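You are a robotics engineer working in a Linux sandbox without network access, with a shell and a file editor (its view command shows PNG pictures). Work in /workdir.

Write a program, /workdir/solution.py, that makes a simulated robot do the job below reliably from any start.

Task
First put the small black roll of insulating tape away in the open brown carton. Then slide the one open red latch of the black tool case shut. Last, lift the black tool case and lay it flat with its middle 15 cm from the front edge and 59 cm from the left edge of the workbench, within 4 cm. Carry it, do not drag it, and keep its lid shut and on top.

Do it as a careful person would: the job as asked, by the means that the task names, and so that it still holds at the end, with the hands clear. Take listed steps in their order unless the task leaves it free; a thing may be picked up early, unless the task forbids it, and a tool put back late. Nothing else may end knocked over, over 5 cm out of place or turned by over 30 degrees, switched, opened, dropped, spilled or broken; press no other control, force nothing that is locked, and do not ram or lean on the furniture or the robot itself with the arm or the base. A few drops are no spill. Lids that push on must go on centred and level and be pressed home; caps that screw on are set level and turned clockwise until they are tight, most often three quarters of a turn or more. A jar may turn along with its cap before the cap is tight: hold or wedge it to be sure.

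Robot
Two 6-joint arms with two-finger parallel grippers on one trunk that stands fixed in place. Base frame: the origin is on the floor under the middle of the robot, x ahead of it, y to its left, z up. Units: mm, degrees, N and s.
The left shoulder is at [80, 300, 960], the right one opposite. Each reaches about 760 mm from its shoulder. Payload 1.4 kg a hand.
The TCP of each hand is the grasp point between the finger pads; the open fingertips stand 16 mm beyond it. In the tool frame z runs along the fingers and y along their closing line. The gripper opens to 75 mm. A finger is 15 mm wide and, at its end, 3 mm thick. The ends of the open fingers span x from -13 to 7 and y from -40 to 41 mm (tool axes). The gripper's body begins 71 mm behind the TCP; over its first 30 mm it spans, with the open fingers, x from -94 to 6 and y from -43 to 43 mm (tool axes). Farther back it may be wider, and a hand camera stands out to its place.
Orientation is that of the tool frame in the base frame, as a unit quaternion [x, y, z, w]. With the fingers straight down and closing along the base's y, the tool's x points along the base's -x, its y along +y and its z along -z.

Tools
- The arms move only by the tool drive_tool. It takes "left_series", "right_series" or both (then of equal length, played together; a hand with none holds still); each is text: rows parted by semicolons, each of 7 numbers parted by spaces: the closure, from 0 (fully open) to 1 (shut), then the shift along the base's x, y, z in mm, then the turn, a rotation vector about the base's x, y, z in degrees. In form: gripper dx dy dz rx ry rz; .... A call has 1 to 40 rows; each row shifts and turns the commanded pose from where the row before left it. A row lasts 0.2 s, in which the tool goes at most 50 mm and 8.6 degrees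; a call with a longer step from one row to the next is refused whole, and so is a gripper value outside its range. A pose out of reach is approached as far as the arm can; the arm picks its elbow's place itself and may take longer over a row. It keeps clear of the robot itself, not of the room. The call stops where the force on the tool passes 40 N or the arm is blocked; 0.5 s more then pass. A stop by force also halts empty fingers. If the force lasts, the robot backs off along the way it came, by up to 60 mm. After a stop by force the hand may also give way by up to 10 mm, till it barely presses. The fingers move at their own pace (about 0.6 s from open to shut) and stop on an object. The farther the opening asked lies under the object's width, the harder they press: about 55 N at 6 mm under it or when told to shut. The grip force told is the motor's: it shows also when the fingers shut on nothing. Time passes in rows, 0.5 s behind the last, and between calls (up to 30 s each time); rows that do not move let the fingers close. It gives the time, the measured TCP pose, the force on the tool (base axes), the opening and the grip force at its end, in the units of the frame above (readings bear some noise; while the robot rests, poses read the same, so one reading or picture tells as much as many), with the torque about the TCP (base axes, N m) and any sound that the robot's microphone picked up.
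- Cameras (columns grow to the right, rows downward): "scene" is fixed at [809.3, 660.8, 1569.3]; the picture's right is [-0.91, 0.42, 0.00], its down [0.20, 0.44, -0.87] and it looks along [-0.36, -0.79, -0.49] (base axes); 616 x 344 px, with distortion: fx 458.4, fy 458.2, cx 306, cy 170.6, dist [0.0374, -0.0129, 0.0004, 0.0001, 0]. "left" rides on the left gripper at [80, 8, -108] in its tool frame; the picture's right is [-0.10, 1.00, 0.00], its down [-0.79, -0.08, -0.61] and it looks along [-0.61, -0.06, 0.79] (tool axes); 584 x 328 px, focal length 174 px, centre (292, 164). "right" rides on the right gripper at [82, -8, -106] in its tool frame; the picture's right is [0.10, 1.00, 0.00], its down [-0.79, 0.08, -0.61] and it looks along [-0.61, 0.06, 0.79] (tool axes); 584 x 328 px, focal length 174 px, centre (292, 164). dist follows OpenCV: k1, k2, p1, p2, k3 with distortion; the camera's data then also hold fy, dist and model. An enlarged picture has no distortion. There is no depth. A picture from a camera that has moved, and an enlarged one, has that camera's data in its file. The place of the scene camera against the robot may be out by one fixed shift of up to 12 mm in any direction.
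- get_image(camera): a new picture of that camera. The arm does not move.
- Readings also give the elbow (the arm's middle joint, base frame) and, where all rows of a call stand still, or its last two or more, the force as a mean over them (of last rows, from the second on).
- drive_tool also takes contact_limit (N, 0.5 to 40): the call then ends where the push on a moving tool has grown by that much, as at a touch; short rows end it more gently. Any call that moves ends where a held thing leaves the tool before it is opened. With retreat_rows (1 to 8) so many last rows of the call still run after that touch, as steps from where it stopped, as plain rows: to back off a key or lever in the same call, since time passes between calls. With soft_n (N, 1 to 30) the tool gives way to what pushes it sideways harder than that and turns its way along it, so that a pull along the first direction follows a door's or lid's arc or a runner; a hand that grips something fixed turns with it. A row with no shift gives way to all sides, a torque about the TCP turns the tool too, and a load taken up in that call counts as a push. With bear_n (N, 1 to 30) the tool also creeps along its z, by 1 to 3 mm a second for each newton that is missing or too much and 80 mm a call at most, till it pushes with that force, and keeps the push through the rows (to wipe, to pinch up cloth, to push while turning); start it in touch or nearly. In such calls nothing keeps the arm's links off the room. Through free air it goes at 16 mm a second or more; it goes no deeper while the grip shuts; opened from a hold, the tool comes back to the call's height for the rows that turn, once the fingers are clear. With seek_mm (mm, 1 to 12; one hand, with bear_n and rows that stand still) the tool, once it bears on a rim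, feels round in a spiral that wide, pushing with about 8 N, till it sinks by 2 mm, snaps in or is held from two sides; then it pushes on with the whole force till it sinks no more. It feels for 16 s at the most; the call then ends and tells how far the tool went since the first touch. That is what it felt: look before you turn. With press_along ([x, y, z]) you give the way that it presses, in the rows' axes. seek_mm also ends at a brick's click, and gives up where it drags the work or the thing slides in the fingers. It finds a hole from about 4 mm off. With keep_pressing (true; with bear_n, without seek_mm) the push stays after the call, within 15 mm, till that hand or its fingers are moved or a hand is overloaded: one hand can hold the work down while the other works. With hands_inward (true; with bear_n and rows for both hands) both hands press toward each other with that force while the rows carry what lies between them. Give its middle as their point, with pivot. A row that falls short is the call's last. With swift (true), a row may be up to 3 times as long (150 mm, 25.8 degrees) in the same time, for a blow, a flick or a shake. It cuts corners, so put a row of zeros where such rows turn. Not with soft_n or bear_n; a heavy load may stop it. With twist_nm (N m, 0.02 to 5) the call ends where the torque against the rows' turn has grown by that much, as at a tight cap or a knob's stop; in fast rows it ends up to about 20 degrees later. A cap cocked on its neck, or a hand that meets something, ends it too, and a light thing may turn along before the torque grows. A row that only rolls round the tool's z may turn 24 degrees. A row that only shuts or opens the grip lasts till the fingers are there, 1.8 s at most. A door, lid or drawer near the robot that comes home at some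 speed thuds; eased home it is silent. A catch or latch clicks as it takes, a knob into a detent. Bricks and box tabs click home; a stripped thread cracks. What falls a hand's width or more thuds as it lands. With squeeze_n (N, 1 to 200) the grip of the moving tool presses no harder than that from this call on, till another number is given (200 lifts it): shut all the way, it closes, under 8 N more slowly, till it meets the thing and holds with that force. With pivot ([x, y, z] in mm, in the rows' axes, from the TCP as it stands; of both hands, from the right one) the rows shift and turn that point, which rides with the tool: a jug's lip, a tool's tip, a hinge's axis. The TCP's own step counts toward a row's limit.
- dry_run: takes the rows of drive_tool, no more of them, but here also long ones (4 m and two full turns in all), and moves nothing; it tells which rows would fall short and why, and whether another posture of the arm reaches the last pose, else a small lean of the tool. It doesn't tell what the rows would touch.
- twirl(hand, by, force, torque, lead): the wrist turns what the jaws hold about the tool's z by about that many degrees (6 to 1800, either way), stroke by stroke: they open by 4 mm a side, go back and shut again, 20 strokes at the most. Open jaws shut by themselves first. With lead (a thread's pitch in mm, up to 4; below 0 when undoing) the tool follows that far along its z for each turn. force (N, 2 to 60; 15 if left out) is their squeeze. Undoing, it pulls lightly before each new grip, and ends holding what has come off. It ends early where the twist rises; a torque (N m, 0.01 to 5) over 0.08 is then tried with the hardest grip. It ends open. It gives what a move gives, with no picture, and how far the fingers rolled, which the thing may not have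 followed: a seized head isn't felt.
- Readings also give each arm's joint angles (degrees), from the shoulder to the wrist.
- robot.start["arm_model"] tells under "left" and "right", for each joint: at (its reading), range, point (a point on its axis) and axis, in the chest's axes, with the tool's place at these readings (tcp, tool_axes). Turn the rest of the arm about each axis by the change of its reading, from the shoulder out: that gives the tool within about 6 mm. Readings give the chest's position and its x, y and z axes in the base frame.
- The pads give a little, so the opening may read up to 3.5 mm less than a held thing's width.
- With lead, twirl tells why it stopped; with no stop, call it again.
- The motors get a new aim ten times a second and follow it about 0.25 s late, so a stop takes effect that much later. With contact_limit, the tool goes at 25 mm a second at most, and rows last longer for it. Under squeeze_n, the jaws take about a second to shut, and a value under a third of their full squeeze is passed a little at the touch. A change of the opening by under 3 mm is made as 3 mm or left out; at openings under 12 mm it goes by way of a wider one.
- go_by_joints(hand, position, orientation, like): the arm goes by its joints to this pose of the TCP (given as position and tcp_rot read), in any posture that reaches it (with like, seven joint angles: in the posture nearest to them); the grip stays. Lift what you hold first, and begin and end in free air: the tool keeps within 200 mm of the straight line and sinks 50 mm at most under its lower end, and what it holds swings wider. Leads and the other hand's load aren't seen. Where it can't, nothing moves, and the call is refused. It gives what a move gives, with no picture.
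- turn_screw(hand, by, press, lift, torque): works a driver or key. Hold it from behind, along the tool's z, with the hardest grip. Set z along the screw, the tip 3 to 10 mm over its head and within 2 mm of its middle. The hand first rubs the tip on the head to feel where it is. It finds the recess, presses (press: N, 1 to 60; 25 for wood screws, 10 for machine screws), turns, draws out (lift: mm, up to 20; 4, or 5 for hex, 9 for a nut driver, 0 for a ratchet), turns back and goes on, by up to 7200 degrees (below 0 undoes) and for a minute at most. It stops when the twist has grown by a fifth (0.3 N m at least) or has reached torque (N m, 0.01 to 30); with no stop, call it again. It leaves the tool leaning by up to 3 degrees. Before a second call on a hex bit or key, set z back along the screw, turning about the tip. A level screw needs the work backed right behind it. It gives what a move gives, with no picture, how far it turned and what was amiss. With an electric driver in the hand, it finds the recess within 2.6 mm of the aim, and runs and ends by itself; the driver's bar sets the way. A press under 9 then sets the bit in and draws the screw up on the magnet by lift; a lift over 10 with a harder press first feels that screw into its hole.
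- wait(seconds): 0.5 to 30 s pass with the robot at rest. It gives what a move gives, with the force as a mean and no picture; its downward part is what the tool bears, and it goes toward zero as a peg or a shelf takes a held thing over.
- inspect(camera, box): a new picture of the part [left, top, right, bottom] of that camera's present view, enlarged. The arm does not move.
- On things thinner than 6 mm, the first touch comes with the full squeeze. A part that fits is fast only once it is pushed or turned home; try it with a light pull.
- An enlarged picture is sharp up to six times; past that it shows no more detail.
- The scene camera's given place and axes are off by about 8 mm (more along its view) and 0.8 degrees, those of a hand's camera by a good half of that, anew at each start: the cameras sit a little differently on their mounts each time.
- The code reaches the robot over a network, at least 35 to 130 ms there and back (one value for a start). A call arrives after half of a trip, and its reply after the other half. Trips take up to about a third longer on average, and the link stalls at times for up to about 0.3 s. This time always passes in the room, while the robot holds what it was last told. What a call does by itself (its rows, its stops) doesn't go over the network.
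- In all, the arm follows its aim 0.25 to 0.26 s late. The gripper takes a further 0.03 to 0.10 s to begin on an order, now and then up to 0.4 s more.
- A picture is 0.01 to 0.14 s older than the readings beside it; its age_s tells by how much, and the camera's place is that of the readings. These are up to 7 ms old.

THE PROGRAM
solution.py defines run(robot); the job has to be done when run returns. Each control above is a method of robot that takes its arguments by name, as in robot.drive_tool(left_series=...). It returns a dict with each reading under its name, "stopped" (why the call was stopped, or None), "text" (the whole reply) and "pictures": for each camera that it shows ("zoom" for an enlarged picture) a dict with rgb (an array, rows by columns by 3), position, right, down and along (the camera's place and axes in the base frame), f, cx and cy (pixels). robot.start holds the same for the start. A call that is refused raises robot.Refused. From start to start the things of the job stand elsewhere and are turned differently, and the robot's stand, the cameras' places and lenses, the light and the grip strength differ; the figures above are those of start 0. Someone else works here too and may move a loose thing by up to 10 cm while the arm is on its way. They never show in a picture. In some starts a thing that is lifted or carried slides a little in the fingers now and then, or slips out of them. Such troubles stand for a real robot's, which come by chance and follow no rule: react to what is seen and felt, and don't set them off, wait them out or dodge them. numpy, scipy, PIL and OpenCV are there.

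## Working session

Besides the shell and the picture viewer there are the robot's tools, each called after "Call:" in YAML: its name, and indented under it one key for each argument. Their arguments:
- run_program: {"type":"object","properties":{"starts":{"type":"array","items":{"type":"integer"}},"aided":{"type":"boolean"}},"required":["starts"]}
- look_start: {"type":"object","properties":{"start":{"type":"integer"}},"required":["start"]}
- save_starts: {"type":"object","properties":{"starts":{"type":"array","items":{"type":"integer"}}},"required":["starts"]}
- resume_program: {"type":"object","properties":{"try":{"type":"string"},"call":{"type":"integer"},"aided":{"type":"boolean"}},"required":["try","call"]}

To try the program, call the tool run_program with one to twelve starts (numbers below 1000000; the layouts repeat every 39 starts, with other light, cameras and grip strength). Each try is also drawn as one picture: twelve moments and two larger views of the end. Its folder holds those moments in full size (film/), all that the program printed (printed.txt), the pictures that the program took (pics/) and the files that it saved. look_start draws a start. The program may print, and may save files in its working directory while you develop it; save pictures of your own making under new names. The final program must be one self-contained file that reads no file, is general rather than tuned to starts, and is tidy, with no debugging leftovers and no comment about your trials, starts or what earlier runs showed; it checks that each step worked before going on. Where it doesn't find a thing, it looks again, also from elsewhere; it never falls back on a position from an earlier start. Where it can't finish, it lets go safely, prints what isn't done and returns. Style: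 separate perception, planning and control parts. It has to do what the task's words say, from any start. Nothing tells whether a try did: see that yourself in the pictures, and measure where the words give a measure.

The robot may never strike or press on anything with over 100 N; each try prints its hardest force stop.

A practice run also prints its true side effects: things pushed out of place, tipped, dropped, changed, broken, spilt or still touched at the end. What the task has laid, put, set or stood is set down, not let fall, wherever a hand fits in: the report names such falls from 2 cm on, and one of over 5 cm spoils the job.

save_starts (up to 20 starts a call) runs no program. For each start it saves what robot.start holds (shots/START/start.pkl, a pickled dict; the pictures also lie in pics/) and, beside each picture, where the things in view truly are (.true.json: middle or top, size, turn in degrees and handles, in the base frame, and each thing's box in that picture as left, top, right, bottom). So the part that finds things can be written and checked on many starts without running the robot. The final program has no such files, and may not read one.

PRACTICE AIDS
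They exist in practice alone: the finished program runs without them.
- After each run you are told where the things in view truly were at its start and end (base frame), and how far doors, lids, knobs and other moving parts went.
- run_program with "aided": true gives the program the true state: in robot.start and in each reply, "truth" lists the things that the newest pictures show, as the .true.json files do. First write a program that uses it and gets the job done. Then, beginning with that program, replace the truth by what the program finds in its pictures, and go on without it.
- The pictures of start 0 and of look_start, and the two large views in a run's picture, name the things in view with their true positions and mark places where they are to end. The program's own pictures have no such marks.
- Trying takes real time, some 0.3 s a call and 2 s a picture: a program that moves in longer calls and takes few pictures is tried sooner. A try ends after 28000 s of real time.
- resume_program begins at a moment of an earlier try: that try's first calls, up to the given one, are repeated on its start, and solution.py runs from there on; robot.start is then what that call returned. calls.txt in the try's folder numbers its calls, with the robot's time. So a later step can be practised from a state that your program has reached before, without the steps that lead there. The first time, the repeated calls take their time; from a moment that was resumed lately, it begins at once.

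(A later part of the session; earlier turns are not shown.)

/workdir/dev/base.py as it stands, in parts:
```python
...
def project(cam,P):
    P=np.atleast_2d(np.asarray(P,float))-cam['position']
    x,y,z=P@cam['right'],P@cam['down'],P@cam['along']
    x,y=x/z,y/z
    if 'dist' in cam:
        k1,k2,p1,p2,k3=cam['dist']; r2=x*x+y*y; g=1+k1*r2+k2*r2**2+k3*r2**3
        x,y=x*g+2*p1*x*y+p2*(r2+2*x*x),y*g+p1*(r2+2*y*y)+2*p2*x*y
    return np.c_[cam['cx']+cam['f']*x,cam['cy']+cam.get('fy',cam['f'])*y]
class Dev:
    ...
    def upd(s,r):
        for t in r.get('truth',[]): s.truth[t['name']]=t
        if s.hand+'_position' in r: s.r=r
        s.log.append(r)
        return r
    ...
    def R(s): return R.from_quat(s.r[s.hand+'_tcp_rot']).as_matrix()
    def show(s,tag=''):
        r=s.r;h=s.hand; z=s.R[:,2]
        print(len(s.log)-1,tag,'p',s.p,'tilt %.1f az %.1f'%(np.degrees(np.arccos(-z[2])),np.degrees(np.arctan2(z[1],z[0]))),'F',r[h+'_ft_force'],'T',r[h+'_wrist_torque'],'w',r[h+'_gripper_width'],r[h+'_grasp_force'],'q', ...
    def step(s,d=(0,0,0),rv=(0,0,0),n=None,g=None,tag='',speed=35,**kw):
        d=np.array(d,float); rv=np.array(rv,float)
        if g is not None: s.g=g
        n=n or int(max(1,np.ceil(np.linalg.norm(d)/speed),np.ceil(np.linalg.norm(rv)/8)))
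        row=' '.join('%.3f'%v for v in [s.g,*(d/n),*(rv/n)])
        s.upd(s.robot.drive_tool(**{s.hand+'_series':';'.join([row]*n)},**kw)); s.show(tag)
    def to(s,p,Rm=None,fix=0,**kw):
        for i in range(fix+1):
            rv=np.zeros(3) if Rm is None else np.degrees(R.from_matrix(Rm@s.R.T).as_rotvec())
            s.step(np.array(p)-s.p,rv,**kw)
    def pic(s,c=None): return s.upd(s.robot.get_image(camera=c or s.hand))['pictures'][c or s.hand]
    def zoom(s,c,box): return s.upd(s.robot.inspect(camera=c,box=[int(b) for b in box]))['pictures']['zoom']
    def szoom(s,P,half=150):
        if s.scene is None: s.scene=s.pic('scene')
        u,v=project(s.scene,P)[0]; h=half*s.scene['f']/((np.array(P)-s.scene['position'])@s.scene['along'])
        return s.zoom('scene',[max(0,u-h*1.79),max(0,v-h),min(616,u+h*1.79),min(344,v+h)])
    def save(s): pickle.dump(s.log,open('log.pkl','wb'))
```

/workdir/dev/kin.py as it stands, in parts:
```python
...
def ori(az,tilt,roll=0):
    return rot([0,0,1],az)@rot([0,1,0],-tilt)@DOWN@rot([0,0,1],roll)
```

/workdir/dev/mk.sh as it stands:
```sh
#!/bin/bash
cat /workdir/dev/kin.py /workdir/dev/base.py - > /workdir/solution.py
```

```bash
cd /workdir; cat > dev/mo.py <<'E'
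import sys,cv2,numpy as np,glob,os
# usage: mo.py out cols scale files...
out,cols,sc=sys.argv[1],int(sys.argv[2]),float(sys.argv[3])
ims=[]
for f in sys.argv[4:]:
    im=cv2.imread(f); h,w=im.shape[:2]; k=min(616/w,346/h)*sc
    im=cv2.resize(im,(int(w*k),int(h*k)),interpolation=cv2.INTER_AREA if k<1 else cv2.INTER_CUBIC)
    c=np.zeros((int(346*sc)+1,int(616*sc)+1,3),np.uint8); c[:im.shape[0],:im.shape[1]]=im
    cv2.putText(c,os.path.basename(f)[:-4],(3,14),0,0.45,(0,255,255),1); ims.append(c)
while len(ims)%cols: ims.append(ims[0]*0)
cv2.imwrite(out,np.vstack([np.hstack(ims[i:i+cols]) for i in range(0,len(ims),cols)]))
E
cd runs/005_start36; head -20 printed.txt | cut -c1-220; ls pics/*.png; python3 ../../dev/mo.py /workdir/pics/a.png 3 1 $(ls pics/*.png | tail -n +4)
```

```text
1  p [ 305.3 -301.9 1018.6] tilt 0.1 az 0.0 F [-3.5, 1.4, -3.3] T [-0.02, -0.02, -0.02] w 74.9 0.0 q [-0.3, 4.1, 0.0, 91.5, 84.3, 90.0, -0.3]  []
2  p [ 451.1 -300.4 1100.9] tilt 54.6 az -0.1 F [4.3, 0.4, 5.3] T [-0.05, 0.1, 0.04] w 74.9 0.0 q [0.1, -9.9, 0.0, 100.9, 34.5, 90.3, 0.0]  []
3  p [ 449.8 -299.8 1099.8] tilt 54.5 az -0.3 F [6.1, -1.3, 4.5] T [-0.03, 0.1, 0.03] w 74.9 0.1 q [0.2, -10.1, 0.0, 101.2, 34.4, 90.3, 0.0]  []
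4  p [ 450.  -299.4 1099. ] tilt 55.0 az 0.3 F [3.7, -0.3, 3.2] T [-0.07, 0.14, -0.04] w 74.9 0.1 q [-0.1, -10.6, 0.0, 102.1, 33.4, 89.6, 0.0]  []
8  p [ 450.5 -299.  1099.3] tilt 55.5 az 0.4 F [0.3, -0.2, 0.9] T [0.0, 0.02, -0.01] w 0.0 36.4 q [0.0, -10.8, 0.0, 102.5, 32.8, 89.7, 0.0]  []
11  p [ 450.3 -298.7 1099.6] tilt 55.5 az 0.4 F [2.3, 0.1, 1.2] T [0.01, 0.02, 0.04] w 74.5 0.0 q [0.1, -10.8, 0.0, 102.5, 32.8, 89.7, 0.0]  []
12  p [ 449.8 -299.2 1100.1] tilt 54.7 az -0.2 F [3.8, -0.1, 4.1] T [-0.06, 0.07, 0.03] w 74.5 0.0 q [-9.5, -16.1, 0.0, 114.0, 27.8, 82.4, 84.3]  []
13  p [ 449.7 -300.4 1099.9] tilt 55.0 az 0.0 F [2.7, -0.1, 2.8] T [-0.06, 0.06, -0.02] w 74.5 0.0 q [-9.9, -16.3, 0.0, 114.4, 27.3, 81.8, 84.3]  []
16  p [ 448.6 -299.8 1100.2] tilt 55.0 az 1.0 F [-3.3, -0.2, -2.1] T [0.06, 0.04, -0.01] w 74.5 0.0 q [-0.6, -10.7, 0.0, 102.0, 33.7, 88.7, 0.4]  []
17  p [ 449.4 -300.4 1100.2] tilt 54.8 az 0.1 F [-2.7, -1.2, -3.8] T [0.05, -0.04, 0.04] w 74.5 0.1 q [-0.2, -10.3, 0.0, 101.5, 34.1, 89.7, 0.0]  []
18  p [ 452.9 -300.4 1099.3] tilt 54.9 az 0.1 F [2.9, -0.7, 2.5] T [0.11, 0.09, 0.03] w 74.5 0.0 q [9.6, -15.6, 0.0, 114.0, 27.1, 97.7, -84.3]  []
19  p [ 451.  -299.3 1100.6] tilt 55.2 az 0.3 F [3.3, -0.2, 2.0] T [0.01, 0.04, 0.01] w 74.5 0.1 q [9.8, -16.1, 0.0, 114.3, 27.1, 97.8, -84.3]  []
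22  p [ 451.1 -299.2 1100.6] tilt 55.1 az 0.3 F [0.9, -0.5, 1.0] T [0.05, 0.04, 0.01] w 74.5 0.1 q [9.9, -16.1, 0.0, 114.3, 27.1, 97.8, -84.3]  []
23  p [ 451.4 -299.5 1100.6] tilt 55.3 az 0.2 F [-1.7, -0.3, 0.9] T [0.05, 0.02, -0.02] w 74.5 0.0 q [9.8, -16.1, 0.0, 114.2, 27.0, 97.8, -84.3]  []
24  p [ 452.5 -299.5 1098.2] tilt 54.9 az 0.2 F [-1.9, -0.3, -1.3] T [0.06, 0.07, 0.0] w 74.5 0.1 q [9.7, -15.7, 0.0, 114.2, 27.0, 97.8, -84.3]  []
25  p [ 453.7 -299.9 1098.3] tilt 54.8 az 0.1 F [-2.8, 0.7, -3.1] T [0.01, 0.04, -0.04] w 74.5 0.1 q [9.6, -15.4, 0.0, 114.0, 27.0, 97.7, -84.7]  []
26  p [ 453.7 -299.7 1098.4] tilt 54.8 az 0.1 F [-1.0, 1.0, -0.6] T [0.02, 0.05, -0.06] w 74.5 0.0 q [9.7, -15.4, 0.0, 114.0, 27.0, 97.7, -84.7]  []
27  p [ 453.6 -299.6 1098.5] tilt 54.8 az 0.1 F [0.9, 0.7, 0.6] T [0.0, 0.05, -0.05] w 74.5 0.0 q [9.7, -15.5, 0.0, 114.1, 26.9, 97.7, -84.7]  []
28  p [ 452.6 -299.7 1100.5] tilt 55.2 az 0.3 F [2.1, 1.1, 1.3] T [0.04, 0.02, 0.0] w 74.5 0.0 q [9.7, -15.8, 0.0, 114.1, 26.9, 97.7, -84.7]  []
29  p [ 451.  -299.6 1101. ] tilt 55.3 az 0.3 F [2.1, 0.5, 1.0] T [0.07, 0.01, -0.01] w 74.5 0.0 q [9.8, -16.2, 0.0, 114.4, 26.9, 97.8, -84.7]  []
pics/000_left.png
pics/000_right.png
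pics/000_scene.png
pics/005_zoom.png
pics/006_right.png
pics/008_zoom.png
pics/010_zoom.png
pics/011_right.png
pics/016_zoom.png
pics/017_right.png
pics/023_zoom.png
pics/024_right.png
```

View /workdir/pics/a.png

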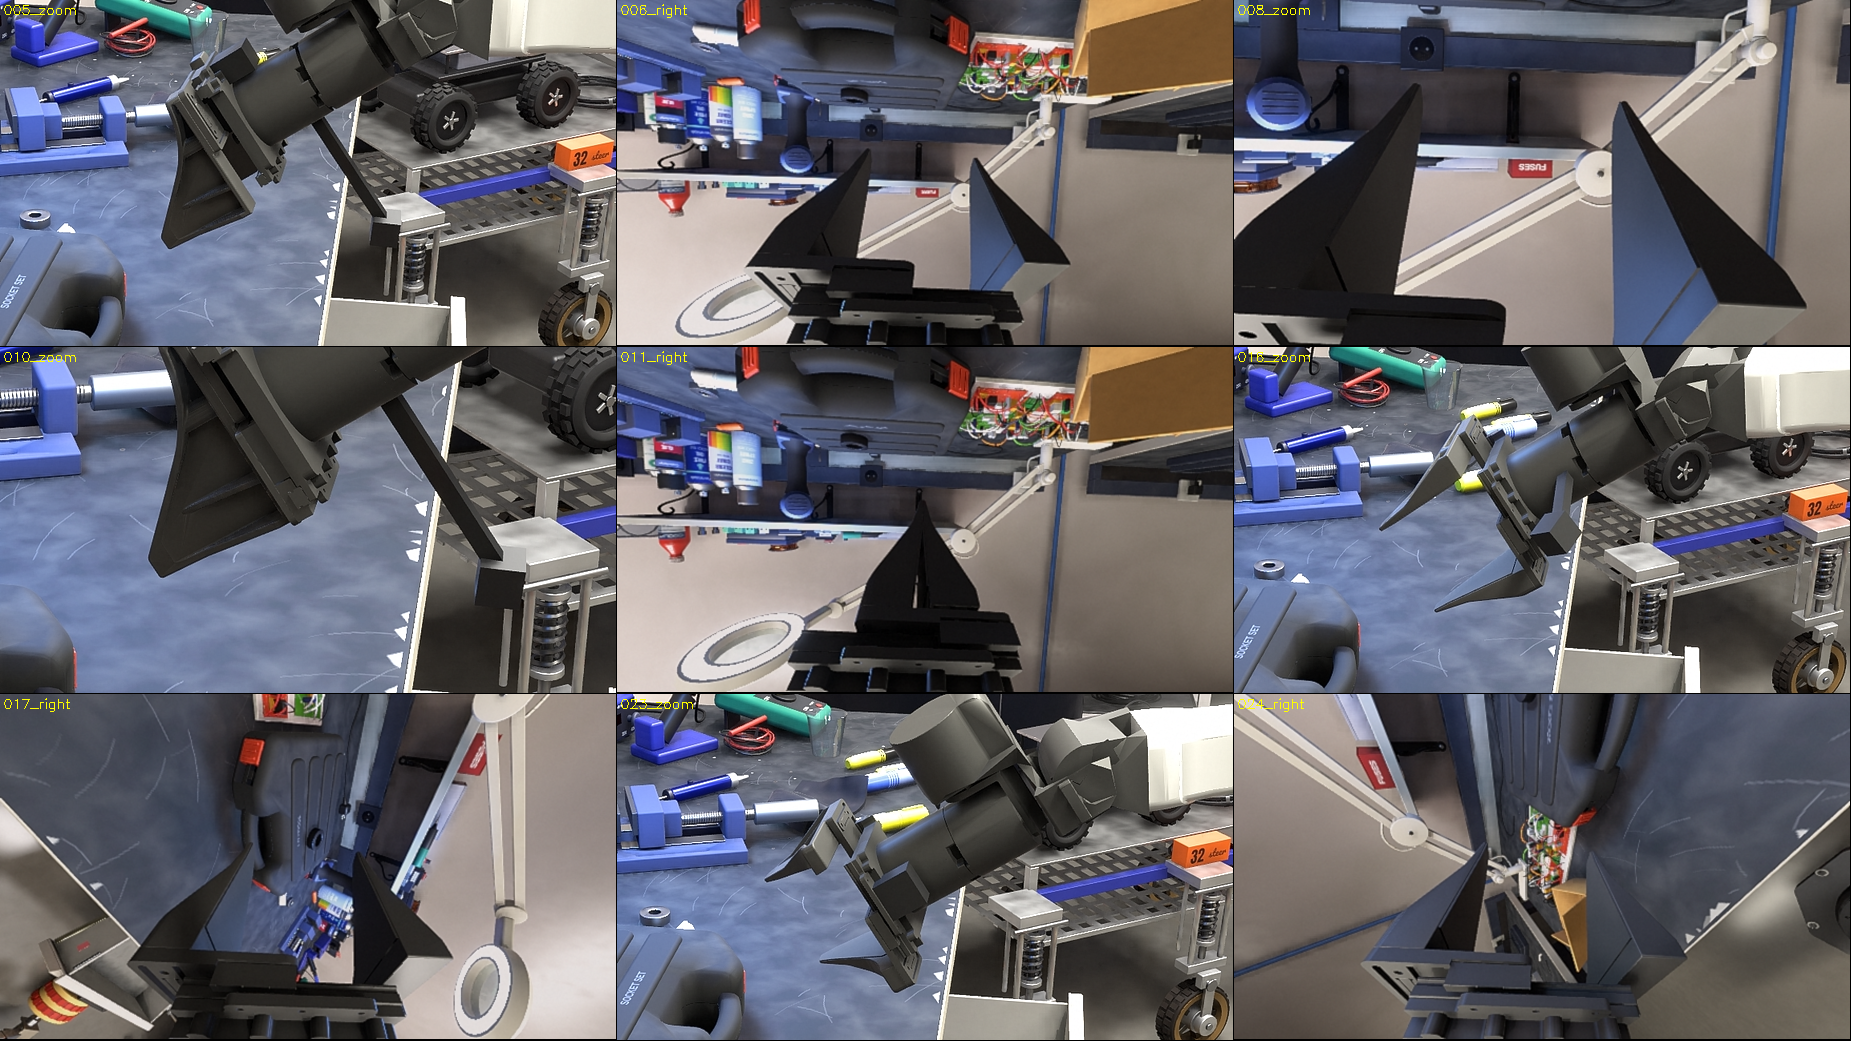

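```bash
cd /workdir/dev; ./mk.sh <<'E'
def run(robot):
    d=Dev(robot)
    c=np.array(d.truth['tool case']['centre'])+[0,0,19]
    k=np.array(d.truth['small carton']['centre'])
    d.szoom(c,150)
    d.szoom(c+[-110,0,0],70)
    d.szoom(c+[-110,110,0],50)
    d.szoom(c+[-110,-110,0],50)
    d.szoom(c+[7,-35,46],50)
    d.szoom(k+[0,0,30],100)
    d.to([305,-300,1020],ori(0,0))
    d.to([c[0]-200,c[1],1180],ori(0,45),fix=1)
    d.pic(); d.zoom('right',[142,0,442,170])
    # tool y along the scene ray
    p=np.array([400,-300,1150.])
    d.to(p,ori(0,70),fix=1)
    d.szoom(p+[-100,0,30],110)
    d.to([c[0]-160,c[1],1060],ori(0,55),fix=1)
    d.pic(); d.zoom('right',[142,0,442,170])
    d.save()
E
```

```text
(no output)
```

Call:
run_program:
  starts: [33,39]
  aided: true

```text
start 33: the program ran to its end; ended at 10 s after 18 calls; force stops 0; side effects: none; picture: runs/006_start33/film.png
truly, at the start (base frame, mm): insulating tape roll middle [720.0, -370.0, 984.0], turned -90.0 degrees; small carton middle [475.0, -68.0, 934.0], turned 67.0 degrees; left case latch middle [611.0, -208.0, 938.0], slid to 26.0 (shut 0.0, open 26.0); tool case middle [713.0, -335.0, 919.0], turned -90.0 degrees; workbench top top [730.0, -610.0, 900.0], turned -90.0 degrees; brass spacer middle [474.0, -70.0, 914.0], turned 87.0 degrees; back carton flap middle [415.0, -43.0, 1001.0], turned to -0.0 degrees (shut -100.0, open 104.0); brass spacer middle [502.0, -56.0, 914.0], turned 107.0 degrees; right case latch middle [598.0, -439.0, 938.0], slid to 0.0 (shut 0.0, open 26.0); side carton flap middle [493.0, -25.0, 986.0], turned to 0.0 degrees (shut -130.0, open 80.0); cable scrap middle [672.0, 521.0, 904.0], turned -50.0 degrees; cable scrap middle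 [733.0, 540.0, 904.0], turned -90.0 degrees; tool case lid middle [715.0, -335.0, 962.0], turned to -0.0 degrees (shut 0.0, open 175.0)
truly, at the end (base frame, mm): insulating tape roll middle [720.0, -370.0, 984.0], turned -90.0 degrees; small carton middle [475.0, -68.0, 934.0], turned 67.0 degrees; left case latch middle [611.0, -208.0, 938.0], slid to 26.0 (shut 0.0, open 26.0); tool case middle [713.0, -335.0, 919.0], turned -90.0 degrees; workbench top top [730.0, -610.0, 900.0], turned -90.0 degrees; right case latch middle [598.0, -439.0, 938.0], slid to 0.0 (shut 0.0, open 26.0); tool case lid middle [715.0, -335.0, 962.0], turned to -0.0 degrees (shut 0.0, open 175.0); flux pen middle [691.0, -551.0, 910.0], turned 138.0 degrees; brass spacer middle [474.0, -70.0, 914.0], turned 87.0 degrees; brass spacer middle [502.0, -56.0, 914.0], turned 107.0 degrees; flux pen cap middle [686.0, -583.0, 910.0], turned 99.0 degrees; side carton flap middle [493.0, -25.0, 986.0], turned to 0.0 degrees (shut -130.0, open 80.0); back carton flap middle [415.0, -43.0, 1001.0], turned to -0.0 degrees (shut -100.0, open 104.0); cable scrap middle [672.0, 521.0, 904.0], turned -50.0 degrees; cordless drill middle [850.0, -547.0, 1040.0], turned -123.0 degrees; right battery release tab middle [813.0, -577.0, 927.0], slid to -0.0 (shut 0.0, open 3.0)
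truly, parts that move: left case latch slides from 0 (shut) to 26 (open) mm: 26 at the start, 26 to 26 on the way, 26 at the end; back carton flap turns from -100 (shut) to 104 (open) degrees: -0 at the start, -0 to -0 on the way, -0 at the end; right case latch slides from 0 (shut) to 26 (open) mm: 0 at the start, 0 to 0 on the way, 0 at the end; side carton flap turns from -130 (shut) to 80 (open) degrees: 0 at the start, 0 to 0 on the way, 0 at the end; tool case lid turns from 0 (shut) to 175 (open) degrees: -0 at the start, -0 to -0 on the way, -0 at the end; lamp upper arm turns from -30 (shut) to 50 (open) degrees: -0 at the start, -0 to -0 on the way, -0 at the end; magnifier lamp head turns from -40 (shut) to 40 (open) degrees: -0 at the start, -0 to -0 on the way, -0 at the end; right battery release tab slides from 0 (shut) to 3 (open) mm: -0 at the start, -0 to -0 on the way, -0 at the end
7  p [ 303.6 -299.6 1020.5] tilt 0.2 az -135.1 F [-1.8, -1.0, -3.3] T [-0.04, -0.05, 0.02] w 75.0 0.0 q [0.1, 4.0, 0.0, 91.2, 84.8, 90.1, 0.2]  []
8  p [ 511.7 -334.  1179.4] tilt 45.1 az -0.1 F [-5.7, 1.5, -4.8] T [-0.03, -0.09, -0.06] w 75.0 0.1 q [-5.3, 28.5, 0.0, 27.0, 79.5, 86.4, -3.8]  []
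9  p [ 515.  -335.4 1181.7] tilt 45.5 az 0.4 F [-4.1, 0.0, -2.2] T [-0.02, -0.04, -0.08] w 75.0 0.0 q [-5.7, 32.1, 0.0, 19.9, 82.7, 85.6, -4.1]  []
12  p [ 402.8 -302.8 1150.2] tilt 69.4 az -0.0 F [2.1, -0.8, 4.7] T [0.02, 0.14, 0.03] w 75.0 0.0 q [-0.7, -28.2, 0.0, 112.7, 26.1, 89.4, -0.4]  []
13  p [ 399.  -299.6 1148.8] tilt 69.6 az 0.1 F [2.0, -2.3, 2.6] T [-0.05, 0.13, 0.1] w 75.0 0.0 q [0.2, -29.2, 0.0, 113.7, 26.0, 90.2, -0.3]  []
15  p [ 551.4 -329.4 1062.1] tilt 55.9 az -0.3 F [-6.9, 2.0, -4.0] T [0.04, -0.04, -0.04] w 75.0 0.0 q [-4.4, 10.1, 0.0, 90.6, 23.5, 86.6, -1.8]  []
16  p [ 554.  -335.9 1059. ] tilt 54.9 az 0.2 F [-7.3, 1.1, -4.5] T [-0.01, -0.12, -0.08] w 75.0 0.1 q [-5.4, 11.5, 0.0, 88.8, 24.9, 85.3, -3.4]  []

start 39: the program ran to its end; ended at 9 s after 18 calls; force stops 0; side effects: none; picture: runs/006_start39/film.png
truly, at the start (base frame, mm): insulating tape roll middle [670.0, -420.0, 984.0], turned -90.0 degrees; small carton middle [441.0, 16.0, 934.0], turned -178.0 degrees; left case latch middle [561.0, -258.0, 938.0], slid to 26.0 (shut 0.0, open 26.0); tool case middle [663.0, -385.0, 919.0], turned -90.0 degrees; workbench top top [680.0, -660.0, 900.0], turned -90.0 degrees; cable scrap middle [622.0, 471.0, 904.0], turned -50.0 degrees; side carton flap middle [394.0, 15.0, 986.0], turned to 0.0 degrees (shut -130.0, open 80.0); back carton flap middle [443.0, -48.0, 1001.0], turned to -0.0 degrees (shut -100.0, open 104.0); right case latch middle [548.0, -489.0, 938.0], slid to 0.0 (shut 0.0, open 26.0); cable scrap middle [683.0, 490.0, 904.0], turned -90.0 degrees; tool case lid middle [665.0, -385.0, 962.0], turned to -0.0 degrees (shut 0.0, open 175.0); wired control panel middle [696.0, -83.0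, 922.0], turned -90.0 degrees; flux pen middle [641.0, -601.0, 910.0], turned 138.0 degrees
truly, at the end (base frame, mm): insulating tape roll middle [670.0, -420.0, 984.0], turned -90.0 degrees; small carton middle [441.0, 16.0, 934.0], turned -178.0 degrees; left case latch middle [561.0, -258.0, 938.0], slid to 26.0 (shut 0.0, open 26.0); tool case middle [663.0, -385.0, 919.0], turned -90.0 degrees; workbench top top [680.0, -660.0, 900.0], turned -90.0 degrees; right case latch middle [548.0, -489.0, 938.0], slid to 0.0 (shut 0.0, open 26.0); tool case lid middle [665.0, -385.0, 962.0], turned to -0.0 degrees (shut 0.0, open 175.0); cable scrap middle [622.0, 471.0, 904.0], turned -50.0 degrees; flux pen middle [641.0, -601.0, 910.0], turned 138.0 degrees; side carton flap middle [394.0, 15.0, 986.0], turned to 0.0 degrees (shut -130.0, open 80.0); flux pen cap middle [636.0, -633.0, 910.0], turned 99.0 degrees; cable scrap middle [683.0, 490.0, 904.0], turned -90.0 degrees; back carton flap middle [443.0, -48.0, 1001.0], turned to -0.0 degrees (shut -100.0, open 104.0); cordless drill middle [800.0, -597.0, 1040.0], turned -123.0 degrees; drill trigger middle [808.0, -610.0, 1055.0], slid to -0.0 (shut 0.0, open 8.0); right battery release tab middle [763.0, -627.0, 927.0], slid to -0.0 (shut 0.0, open 3.0)
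truly, parts that move: left case latch slides from 0 (shut) to 26 (open) mm: 26 at the start, 26 to 26 on the way, 26 at the end; side carton flap turns from -130 (shut) to 80 (open) degrees: 0 at the start, 0 to 0 on the way, 0 at the end; back carton flap turns from -100 (shut) to 104 (open) degrees: -0 at the start, -0 to -0 on the way, -0 at the end; right case latch slides from 0 (shut) to 26 (open) mm: 0 at the start, 0 to 0 on the way, 0 at the end; tool case lid turns from 0 (shut) to 175 (open) degrees: -0 at the start, -0 to -0 on the way, -0 at the end; lamp upper arm turns from -30 (shut) to 50 (open) degrees: -0 at the start, -0 to -0 on the way, -0 at the end; magnifier lamp head turns from -40 (shut) to 40 (open) degrees: -0 at the start, -0 to -0 on the way, -0 at the end; drill trigger slides from 0 (shut) to 8 (open) mm: -0 at the start, -0 to -0 on the way, -0 at the end
7  p [ 304.3 -298.6 1014.8] tilt 0.6 az 158.4 F [-3.1, 1.0, -3.5] T [0.01, -0.07, 0.01] w 74.9 0.0 q [0.2, 4.5, 0.0, 92.1, 84.0, 89.8, -0.2]  []
8  p [ 461.4 -385.2 1184.6] tilt 45.1 az -0.6 F [1.6, 0.4, 3.0] T [0.03, 0.11, -0.09] w 74.9 0.0 q [-15.0, 15.2, 0.0, 45.8, 74.9, 79.9, -10.3]  []
9  p [ 465.3 -386.1 1179.1] tilt 45.0 az -0.1 F [1.4, 1.2, 1.9] T [0.03, 0.03, -0.12] w 74.9 0.0 q [-15.1, 15.1, 0.0, 47.5, 73.4, 79.5, -10.6]  []
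12  p [ 399.4 -301.6 1152. ] tilt 70.2 az 0.2 F [4.1, -1.6, 5.0] T [-0.02, 0.13, 0.05] w 74.9 0.1 q [-0.5, -29.4, 0.0, 113.5, 25.6, 89.3, -0.8]  []
13  p [ 399.5 -300.2 1150.2] tilt 70.0 az 0.0 F [-1.2, 0.7, -1.8] T [-0.1, -0.01, 0.0] w 74.9 0.1 q [-0.1, -29.3, 0.0, 113.8, 25.6, 89.9, -0.1]  []
15  p [ 502.3 -382.6 1059.1] tilt 55.5 az -0.1 F [-5.3, 1.4, -3.0] T [0.04, 0.03, -0.08] w 74.9 0.1 q [-14.1, 1.7, 0.0, 100.1, 23.5, 78.5, -7.4]  []
16  p [ 504.3 -384.2 1060.5] tilt 55.0 az -0.1 F [-1.3, 0.6, -0.2] T [0.02, 0.02, -0.03] w 74.9 0.0 q [-14.1, 2.6, 0.0, 98.6, 24.6, 78.5, -8.3]  []
```

```bash
cd /workdir/runs; ls 006_start33/pics/*.png 006_start33; python3 ../dev/mo.py /workdir/pics/a.png 3 1 $(ls 006_start33/pics/*.png | tail -n +4);  python3 ../dev/mo.py /workdir/pics/b.png 3 1 $(ls 006_start39/pics/*.png | tail -n +4)
```

```text
006_start33/pics/000_left.png
006_start33/pics/000_right.png
006_start33/pics/000_scene.png
006_start33/pics/001_zoom.png
006_start33/pics/002_zoom.png
006_start33/pics/003_zoom.png
006_start33/pics/004_zoom.png
006_start33/pics/005_zoom.png
006_start33/pics/006_zoom.png
006_start33/pics/011_right.png
006_start33/pics/012_zoom.png
006_start33/pics/015_zoom.png
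006_start33/pics/019_right.png
006_start33/pics/020_zoom.png

006_start33:
calls.txt
film
film.png
log.pkl
pics
printed.txt
solution.py
```

View /workdir/pics/a.png

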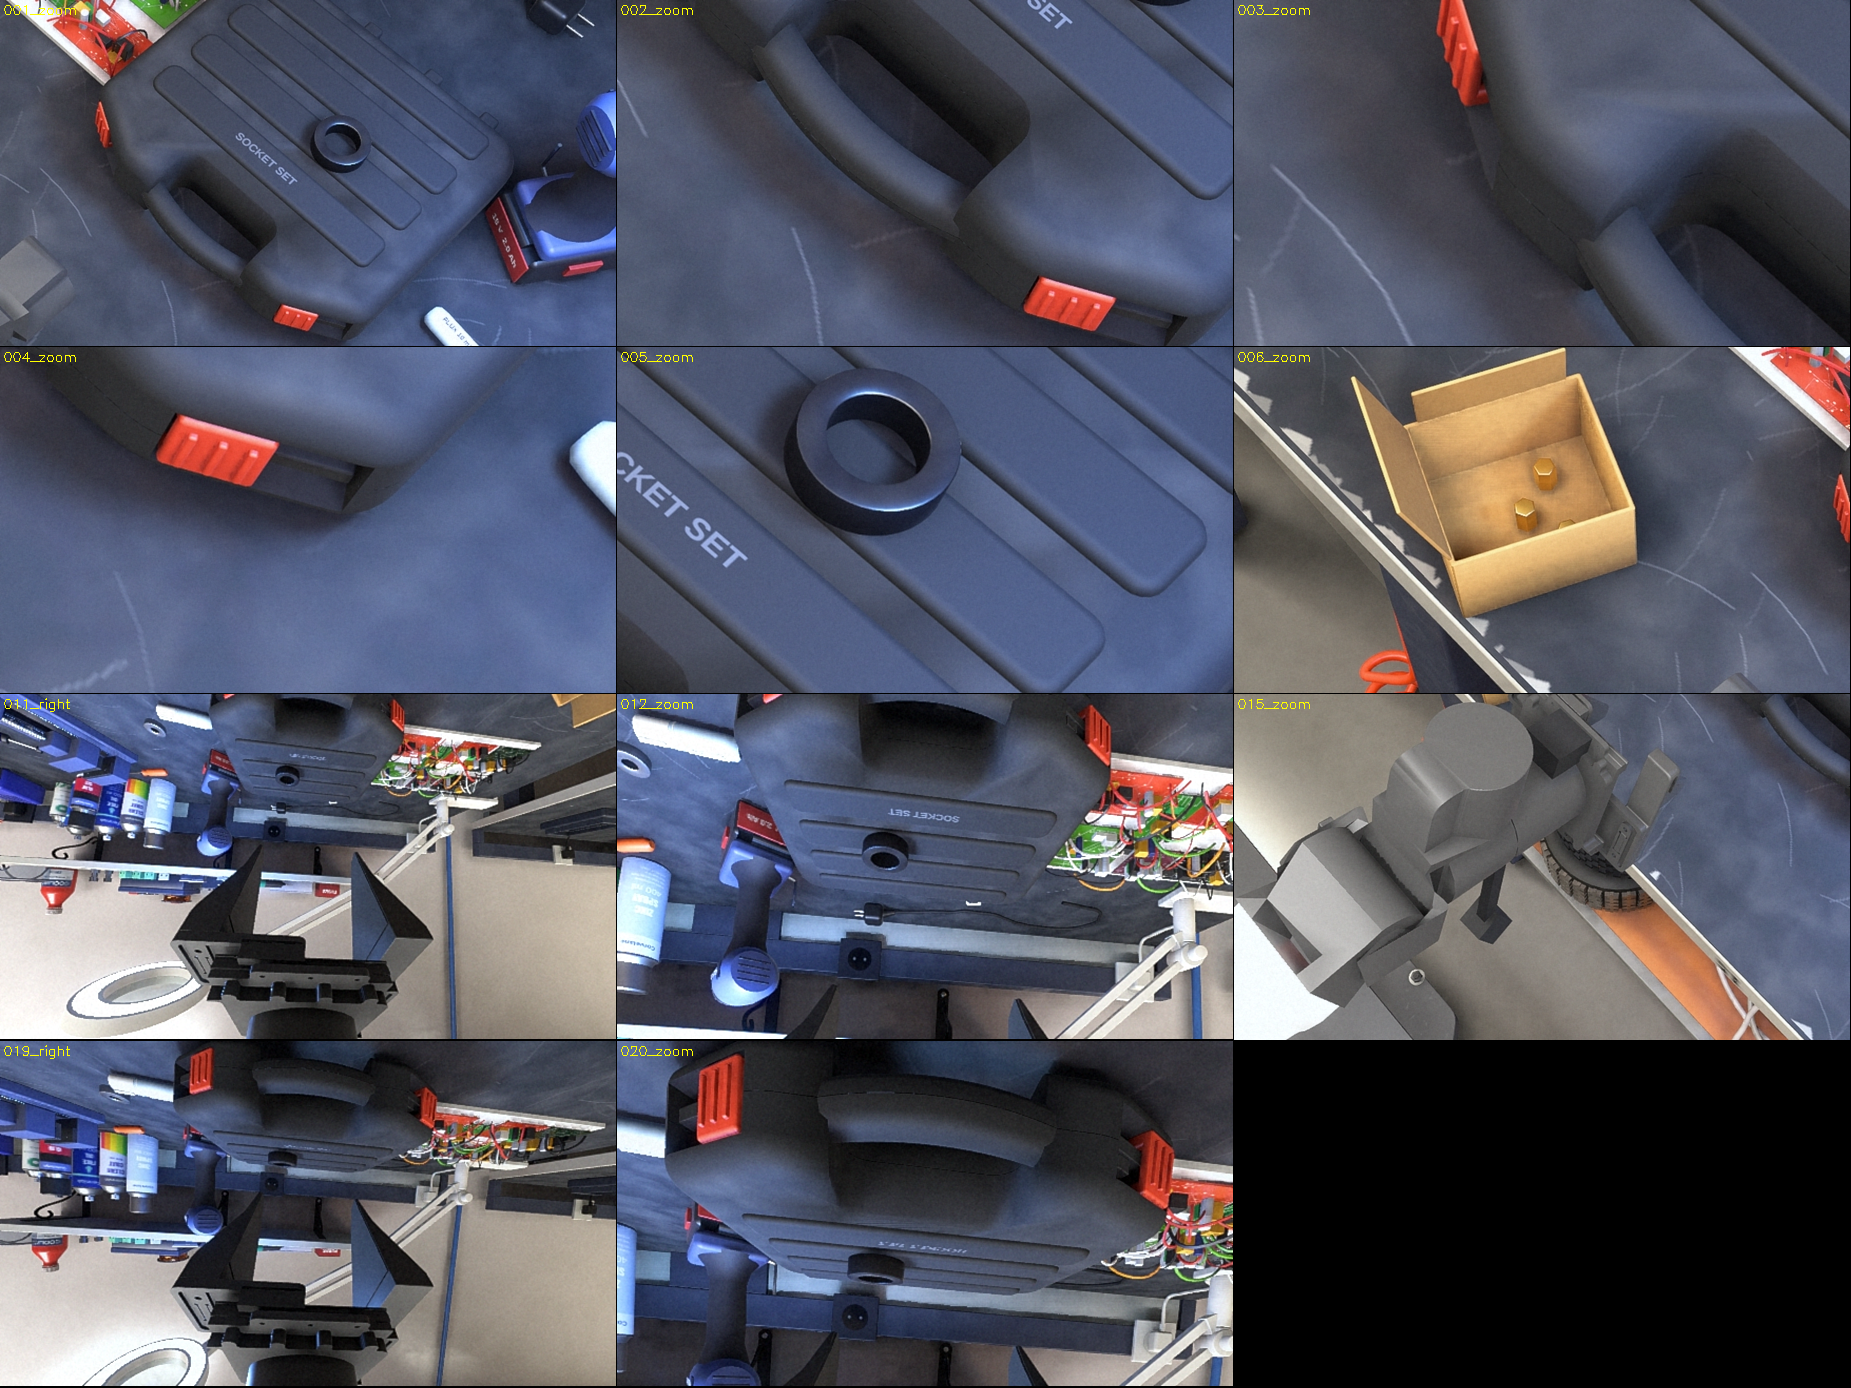

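View /workdir/pics/b.png

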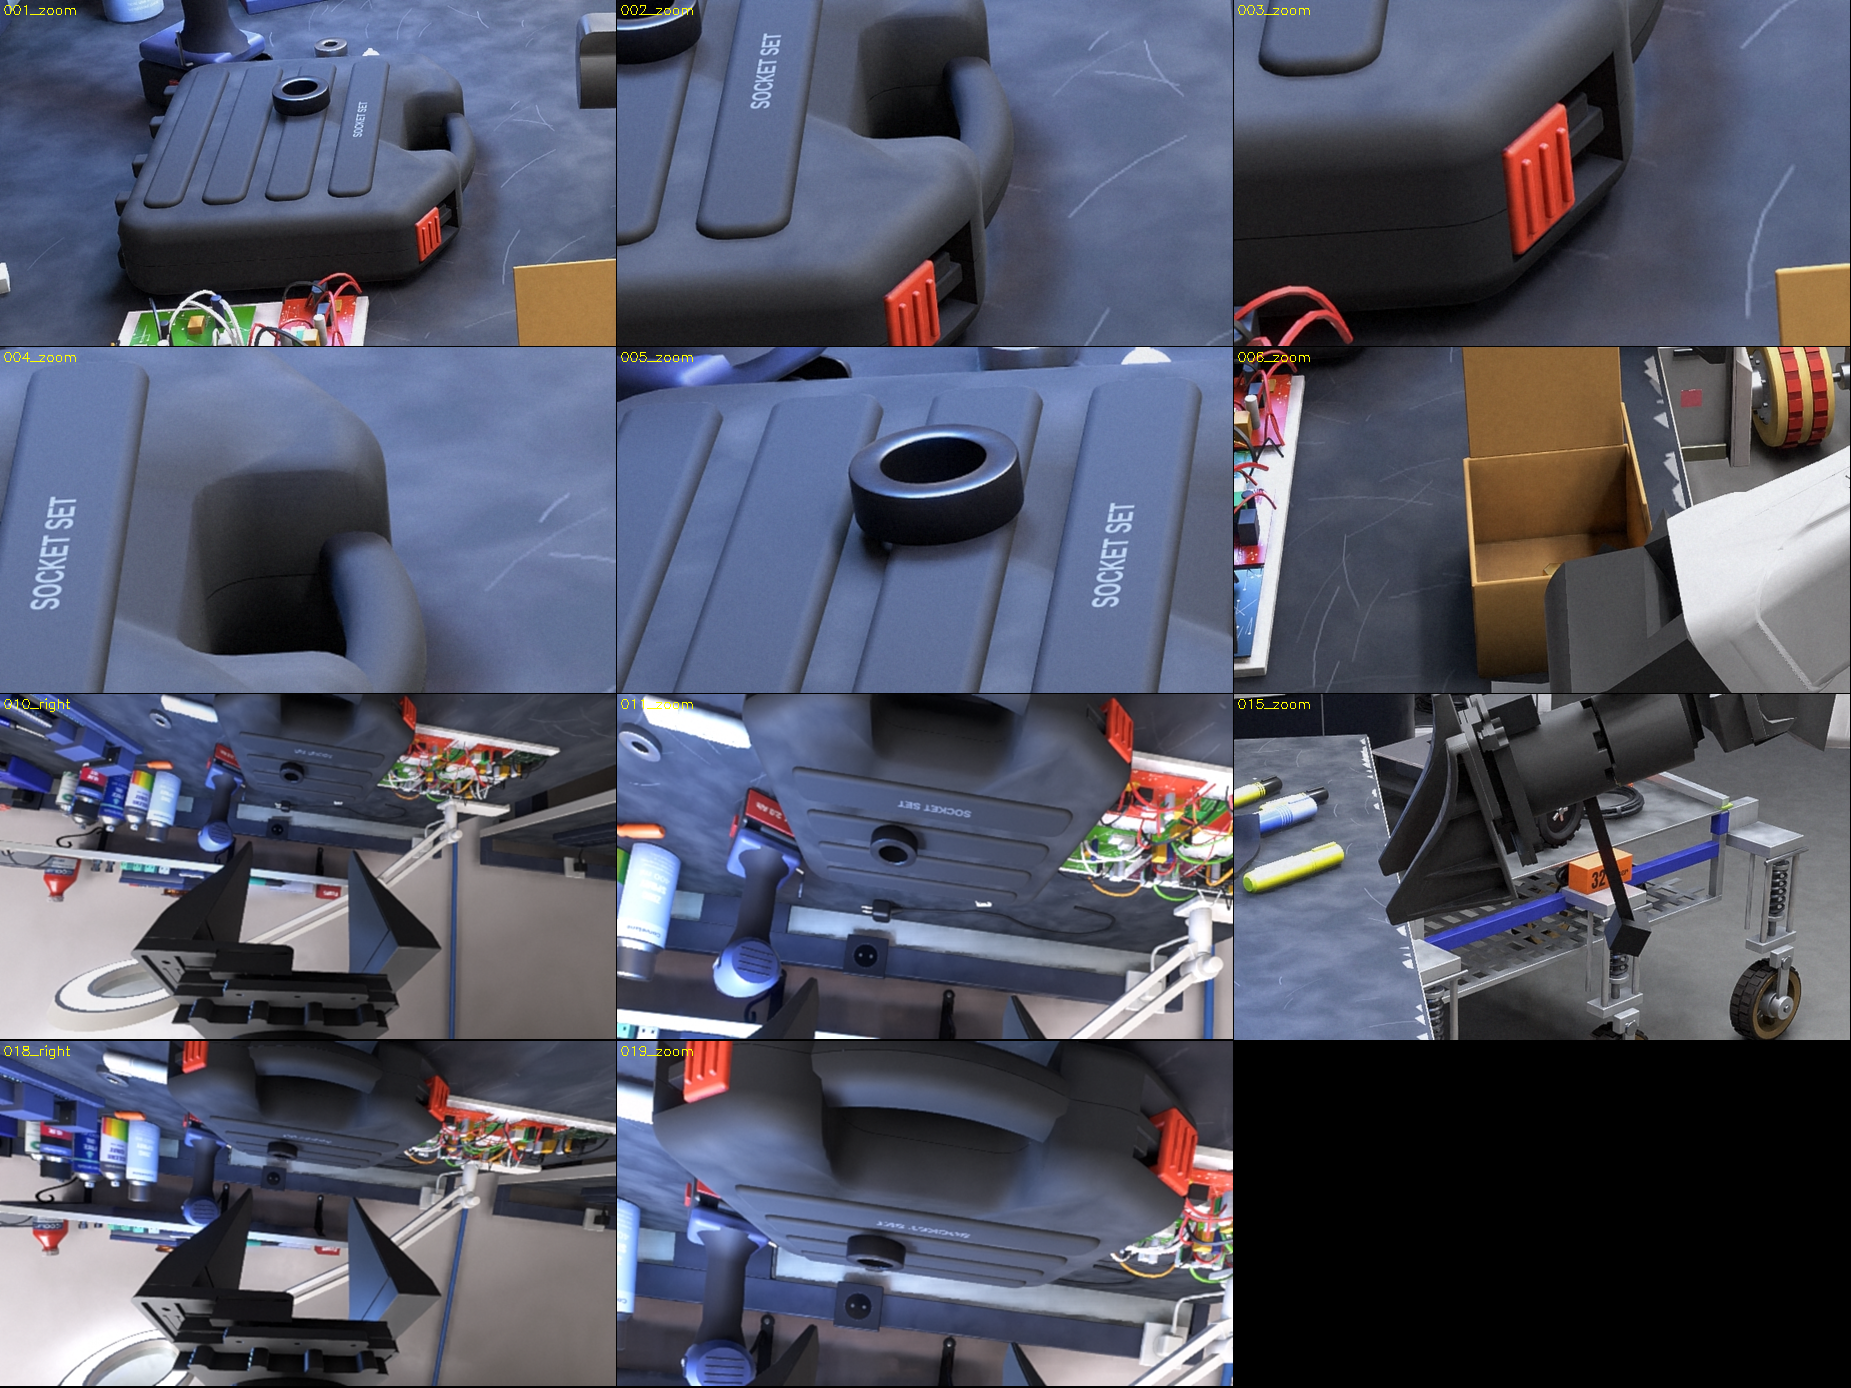

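```bash
cd /workdir/dev; cat > util.py <<'E'
from kin import *
import pickle,cv2,json,glob
exec(open('/workdir/dev/base.py').read())
def load(f):
    c=json.load(open(f[:-4]+'.json'))
    for k in('position','right','down','along'): c[k]=np.array(c[k],float)
    c['rgb']=cv2.imread(f)[...,::-1].copy(); return c
def rect(cam,o,u,v,ur,vr,s=3,grid=20,gain=1):
    U,V=np.meshgrid(np.arange(ur[0],ur[1],1/s),np.arange(vr[0],vr[1],1/s))
    P=np.array(o,float)+U[...,None]*np.array(u)+V[...,None]*np.array(v)
    q=project(cam,P.reshape(-1,3)).reshape(*U.shape,2).astype(np.float32)
    im=cv2.remap(cam['rgb'][...,::-1].copy(),q[...,0],q[...,1],cv2.INTER_CUBIC)
    im=np.clip(im*float(gain),0,255).astype(np.uint8)
    if grid:
        for a in range(-1000,1000,grid):
            if ur[0]<=a<ur[1]: cv2.putText(im,str(a),(int((a-ur[0])*s)-10,12),0,0.35,(0,255,255),1)
            if vr[0]<=a<vr[1]: cv2.putText(im,str(a),(0,int((a-vr[0])*s)+4),0,0.35,(0,255,255),1)
            for b in range(-1000,1000,grid):
                if ur[0]<=a<ur[1] and vr[0]<=b<vr[1]: cv2.circle(im,(int(round((a-ur[0])*s)),int(round((b-vr[0])*s))),1,(0,255,0),-1)
    return im
def ray(c,u,v):
    return c['along']+c['right']*(u-c['cx'])/c['f']+c['down']*(v-c['cy'])/c.get('fy',c['f'])
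def hit(c,u,v,z):
    r=ray(c,u,v); return c['position']+r*(z-c['position'][2])/r[2]
E
cat > t2.py <<'E'
from util import *
ims=[]
for f,C,px in [('../runs/006_start33/pics/001_zoom.png',(713,-335),(342,138)),('../runs/006_start39/pics/001_zoom.png',(663,-385),(301,90))]:
    c=load(f); T=np.array([C[0]+7,C[1]-35,992.]); e=T-hit(c,*px,992); print(e); c['position']+=e
    ims.append(rect(c,[*C,976],[0,1,0],[1,0,0],(-170,170),(-170,170),2.7,gain=1.8))
cv2.imwrite('../pics/a.png',np.hstack(ims))
E
python3 t2.py
```

```text
[ -7.82930405 -29.00582652   0.        ]
[ 0.68484457 23.01168107  0.        ]
```

View /workdir/pics/a.png

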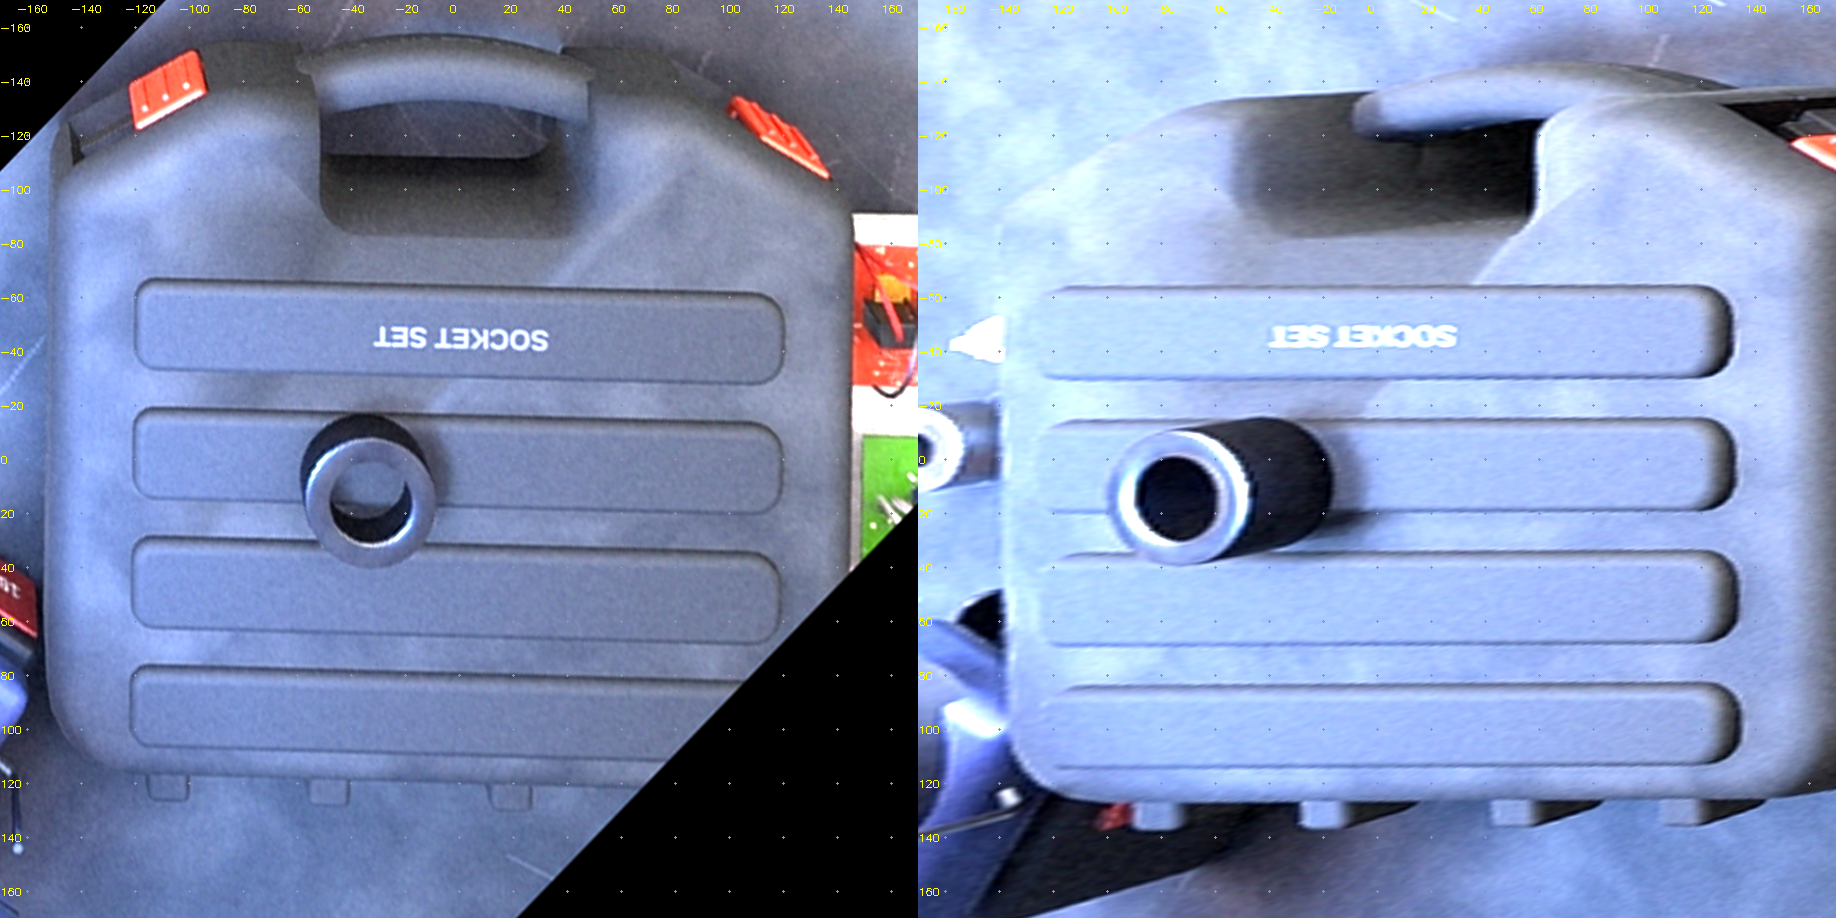

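```bash
cd /workdir/dev; cat >> base.py <<'E'
def pt(d,*names):
    for n in names:
        t=d.truth.get(n,{}); print('   ',n,t.get('centre'),t.get('yaw',''),t.get('tilt',''),t.get('now',''),t.get('foot_top_z',''))
def dry(d,p,Rm):
    rv=np.degrees(R.from_matrix(Rm@d.R.T).as_rotvec())
    return d.robot.dry_run(**{d.hand+'_series':' '.join('%.2f'%v for v in [d.g,*(np.array(p)-d.p),*rv])})['text']
E
./mk.sh <<'E'
import sys
def run(robot):
    d=Dev(robot)
    c=np.array(d.truth['tool case']['centre'])+[0,0,19]
    h=c+[-129,0,0]
    d.to([305,-300,1020],ori(0,0))
    Rm=ori(0,55,90); z=Rm[:,2]
    d.to(h-z*40+[0,0,80],Rm,fix=1,g=0.35)
    for x,y in [(321,-340),(321,-390),(321,-440),(371,-340),(421,-340)]:
        print(x,y,[(t,dry(d,[x,y,945],ori(0,t,90))[:60]) for t in (45,55,65,75) if 'short' in dry(d,[x,y,945],ori(0,t,90))])
    d.to(h-z*50,Rm,fix=1)
    d.szoom(h,80); d.pic()
    d.to(h+z*8,Rm,contact_limit=12)
    d.szoom(h,80); d.pic()
    d.step(g=1,n=6)
    d.szoom(h,80); pt(d,'tool case')
    for i in range(4):
        d.step([0,0,20],n=4); d.szoom(c,130); pt(d,'tool case')
    d.pic()
    d.upd(robot.wait(seconds=3)); d.show(); d.szoom(c,130); pt(d,'tool case')
    d.save()
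E
cat > /workdir/dev/last.sh <<'E'
#!/bin/bash
# montage of the pictures of a run
d=$(ls -d /workdir/runs/*start$1 | tail -1); shift
python3 /workdir/dev/mo.py /workdir/pics/a.png ${2:-3} ${3:-0.8} $(ls $d/pics/*.png | grep -v '/000_' | sed -n "${1:-1,12}p")
E
chmod +x last.sh
```

```text
(no output)
```

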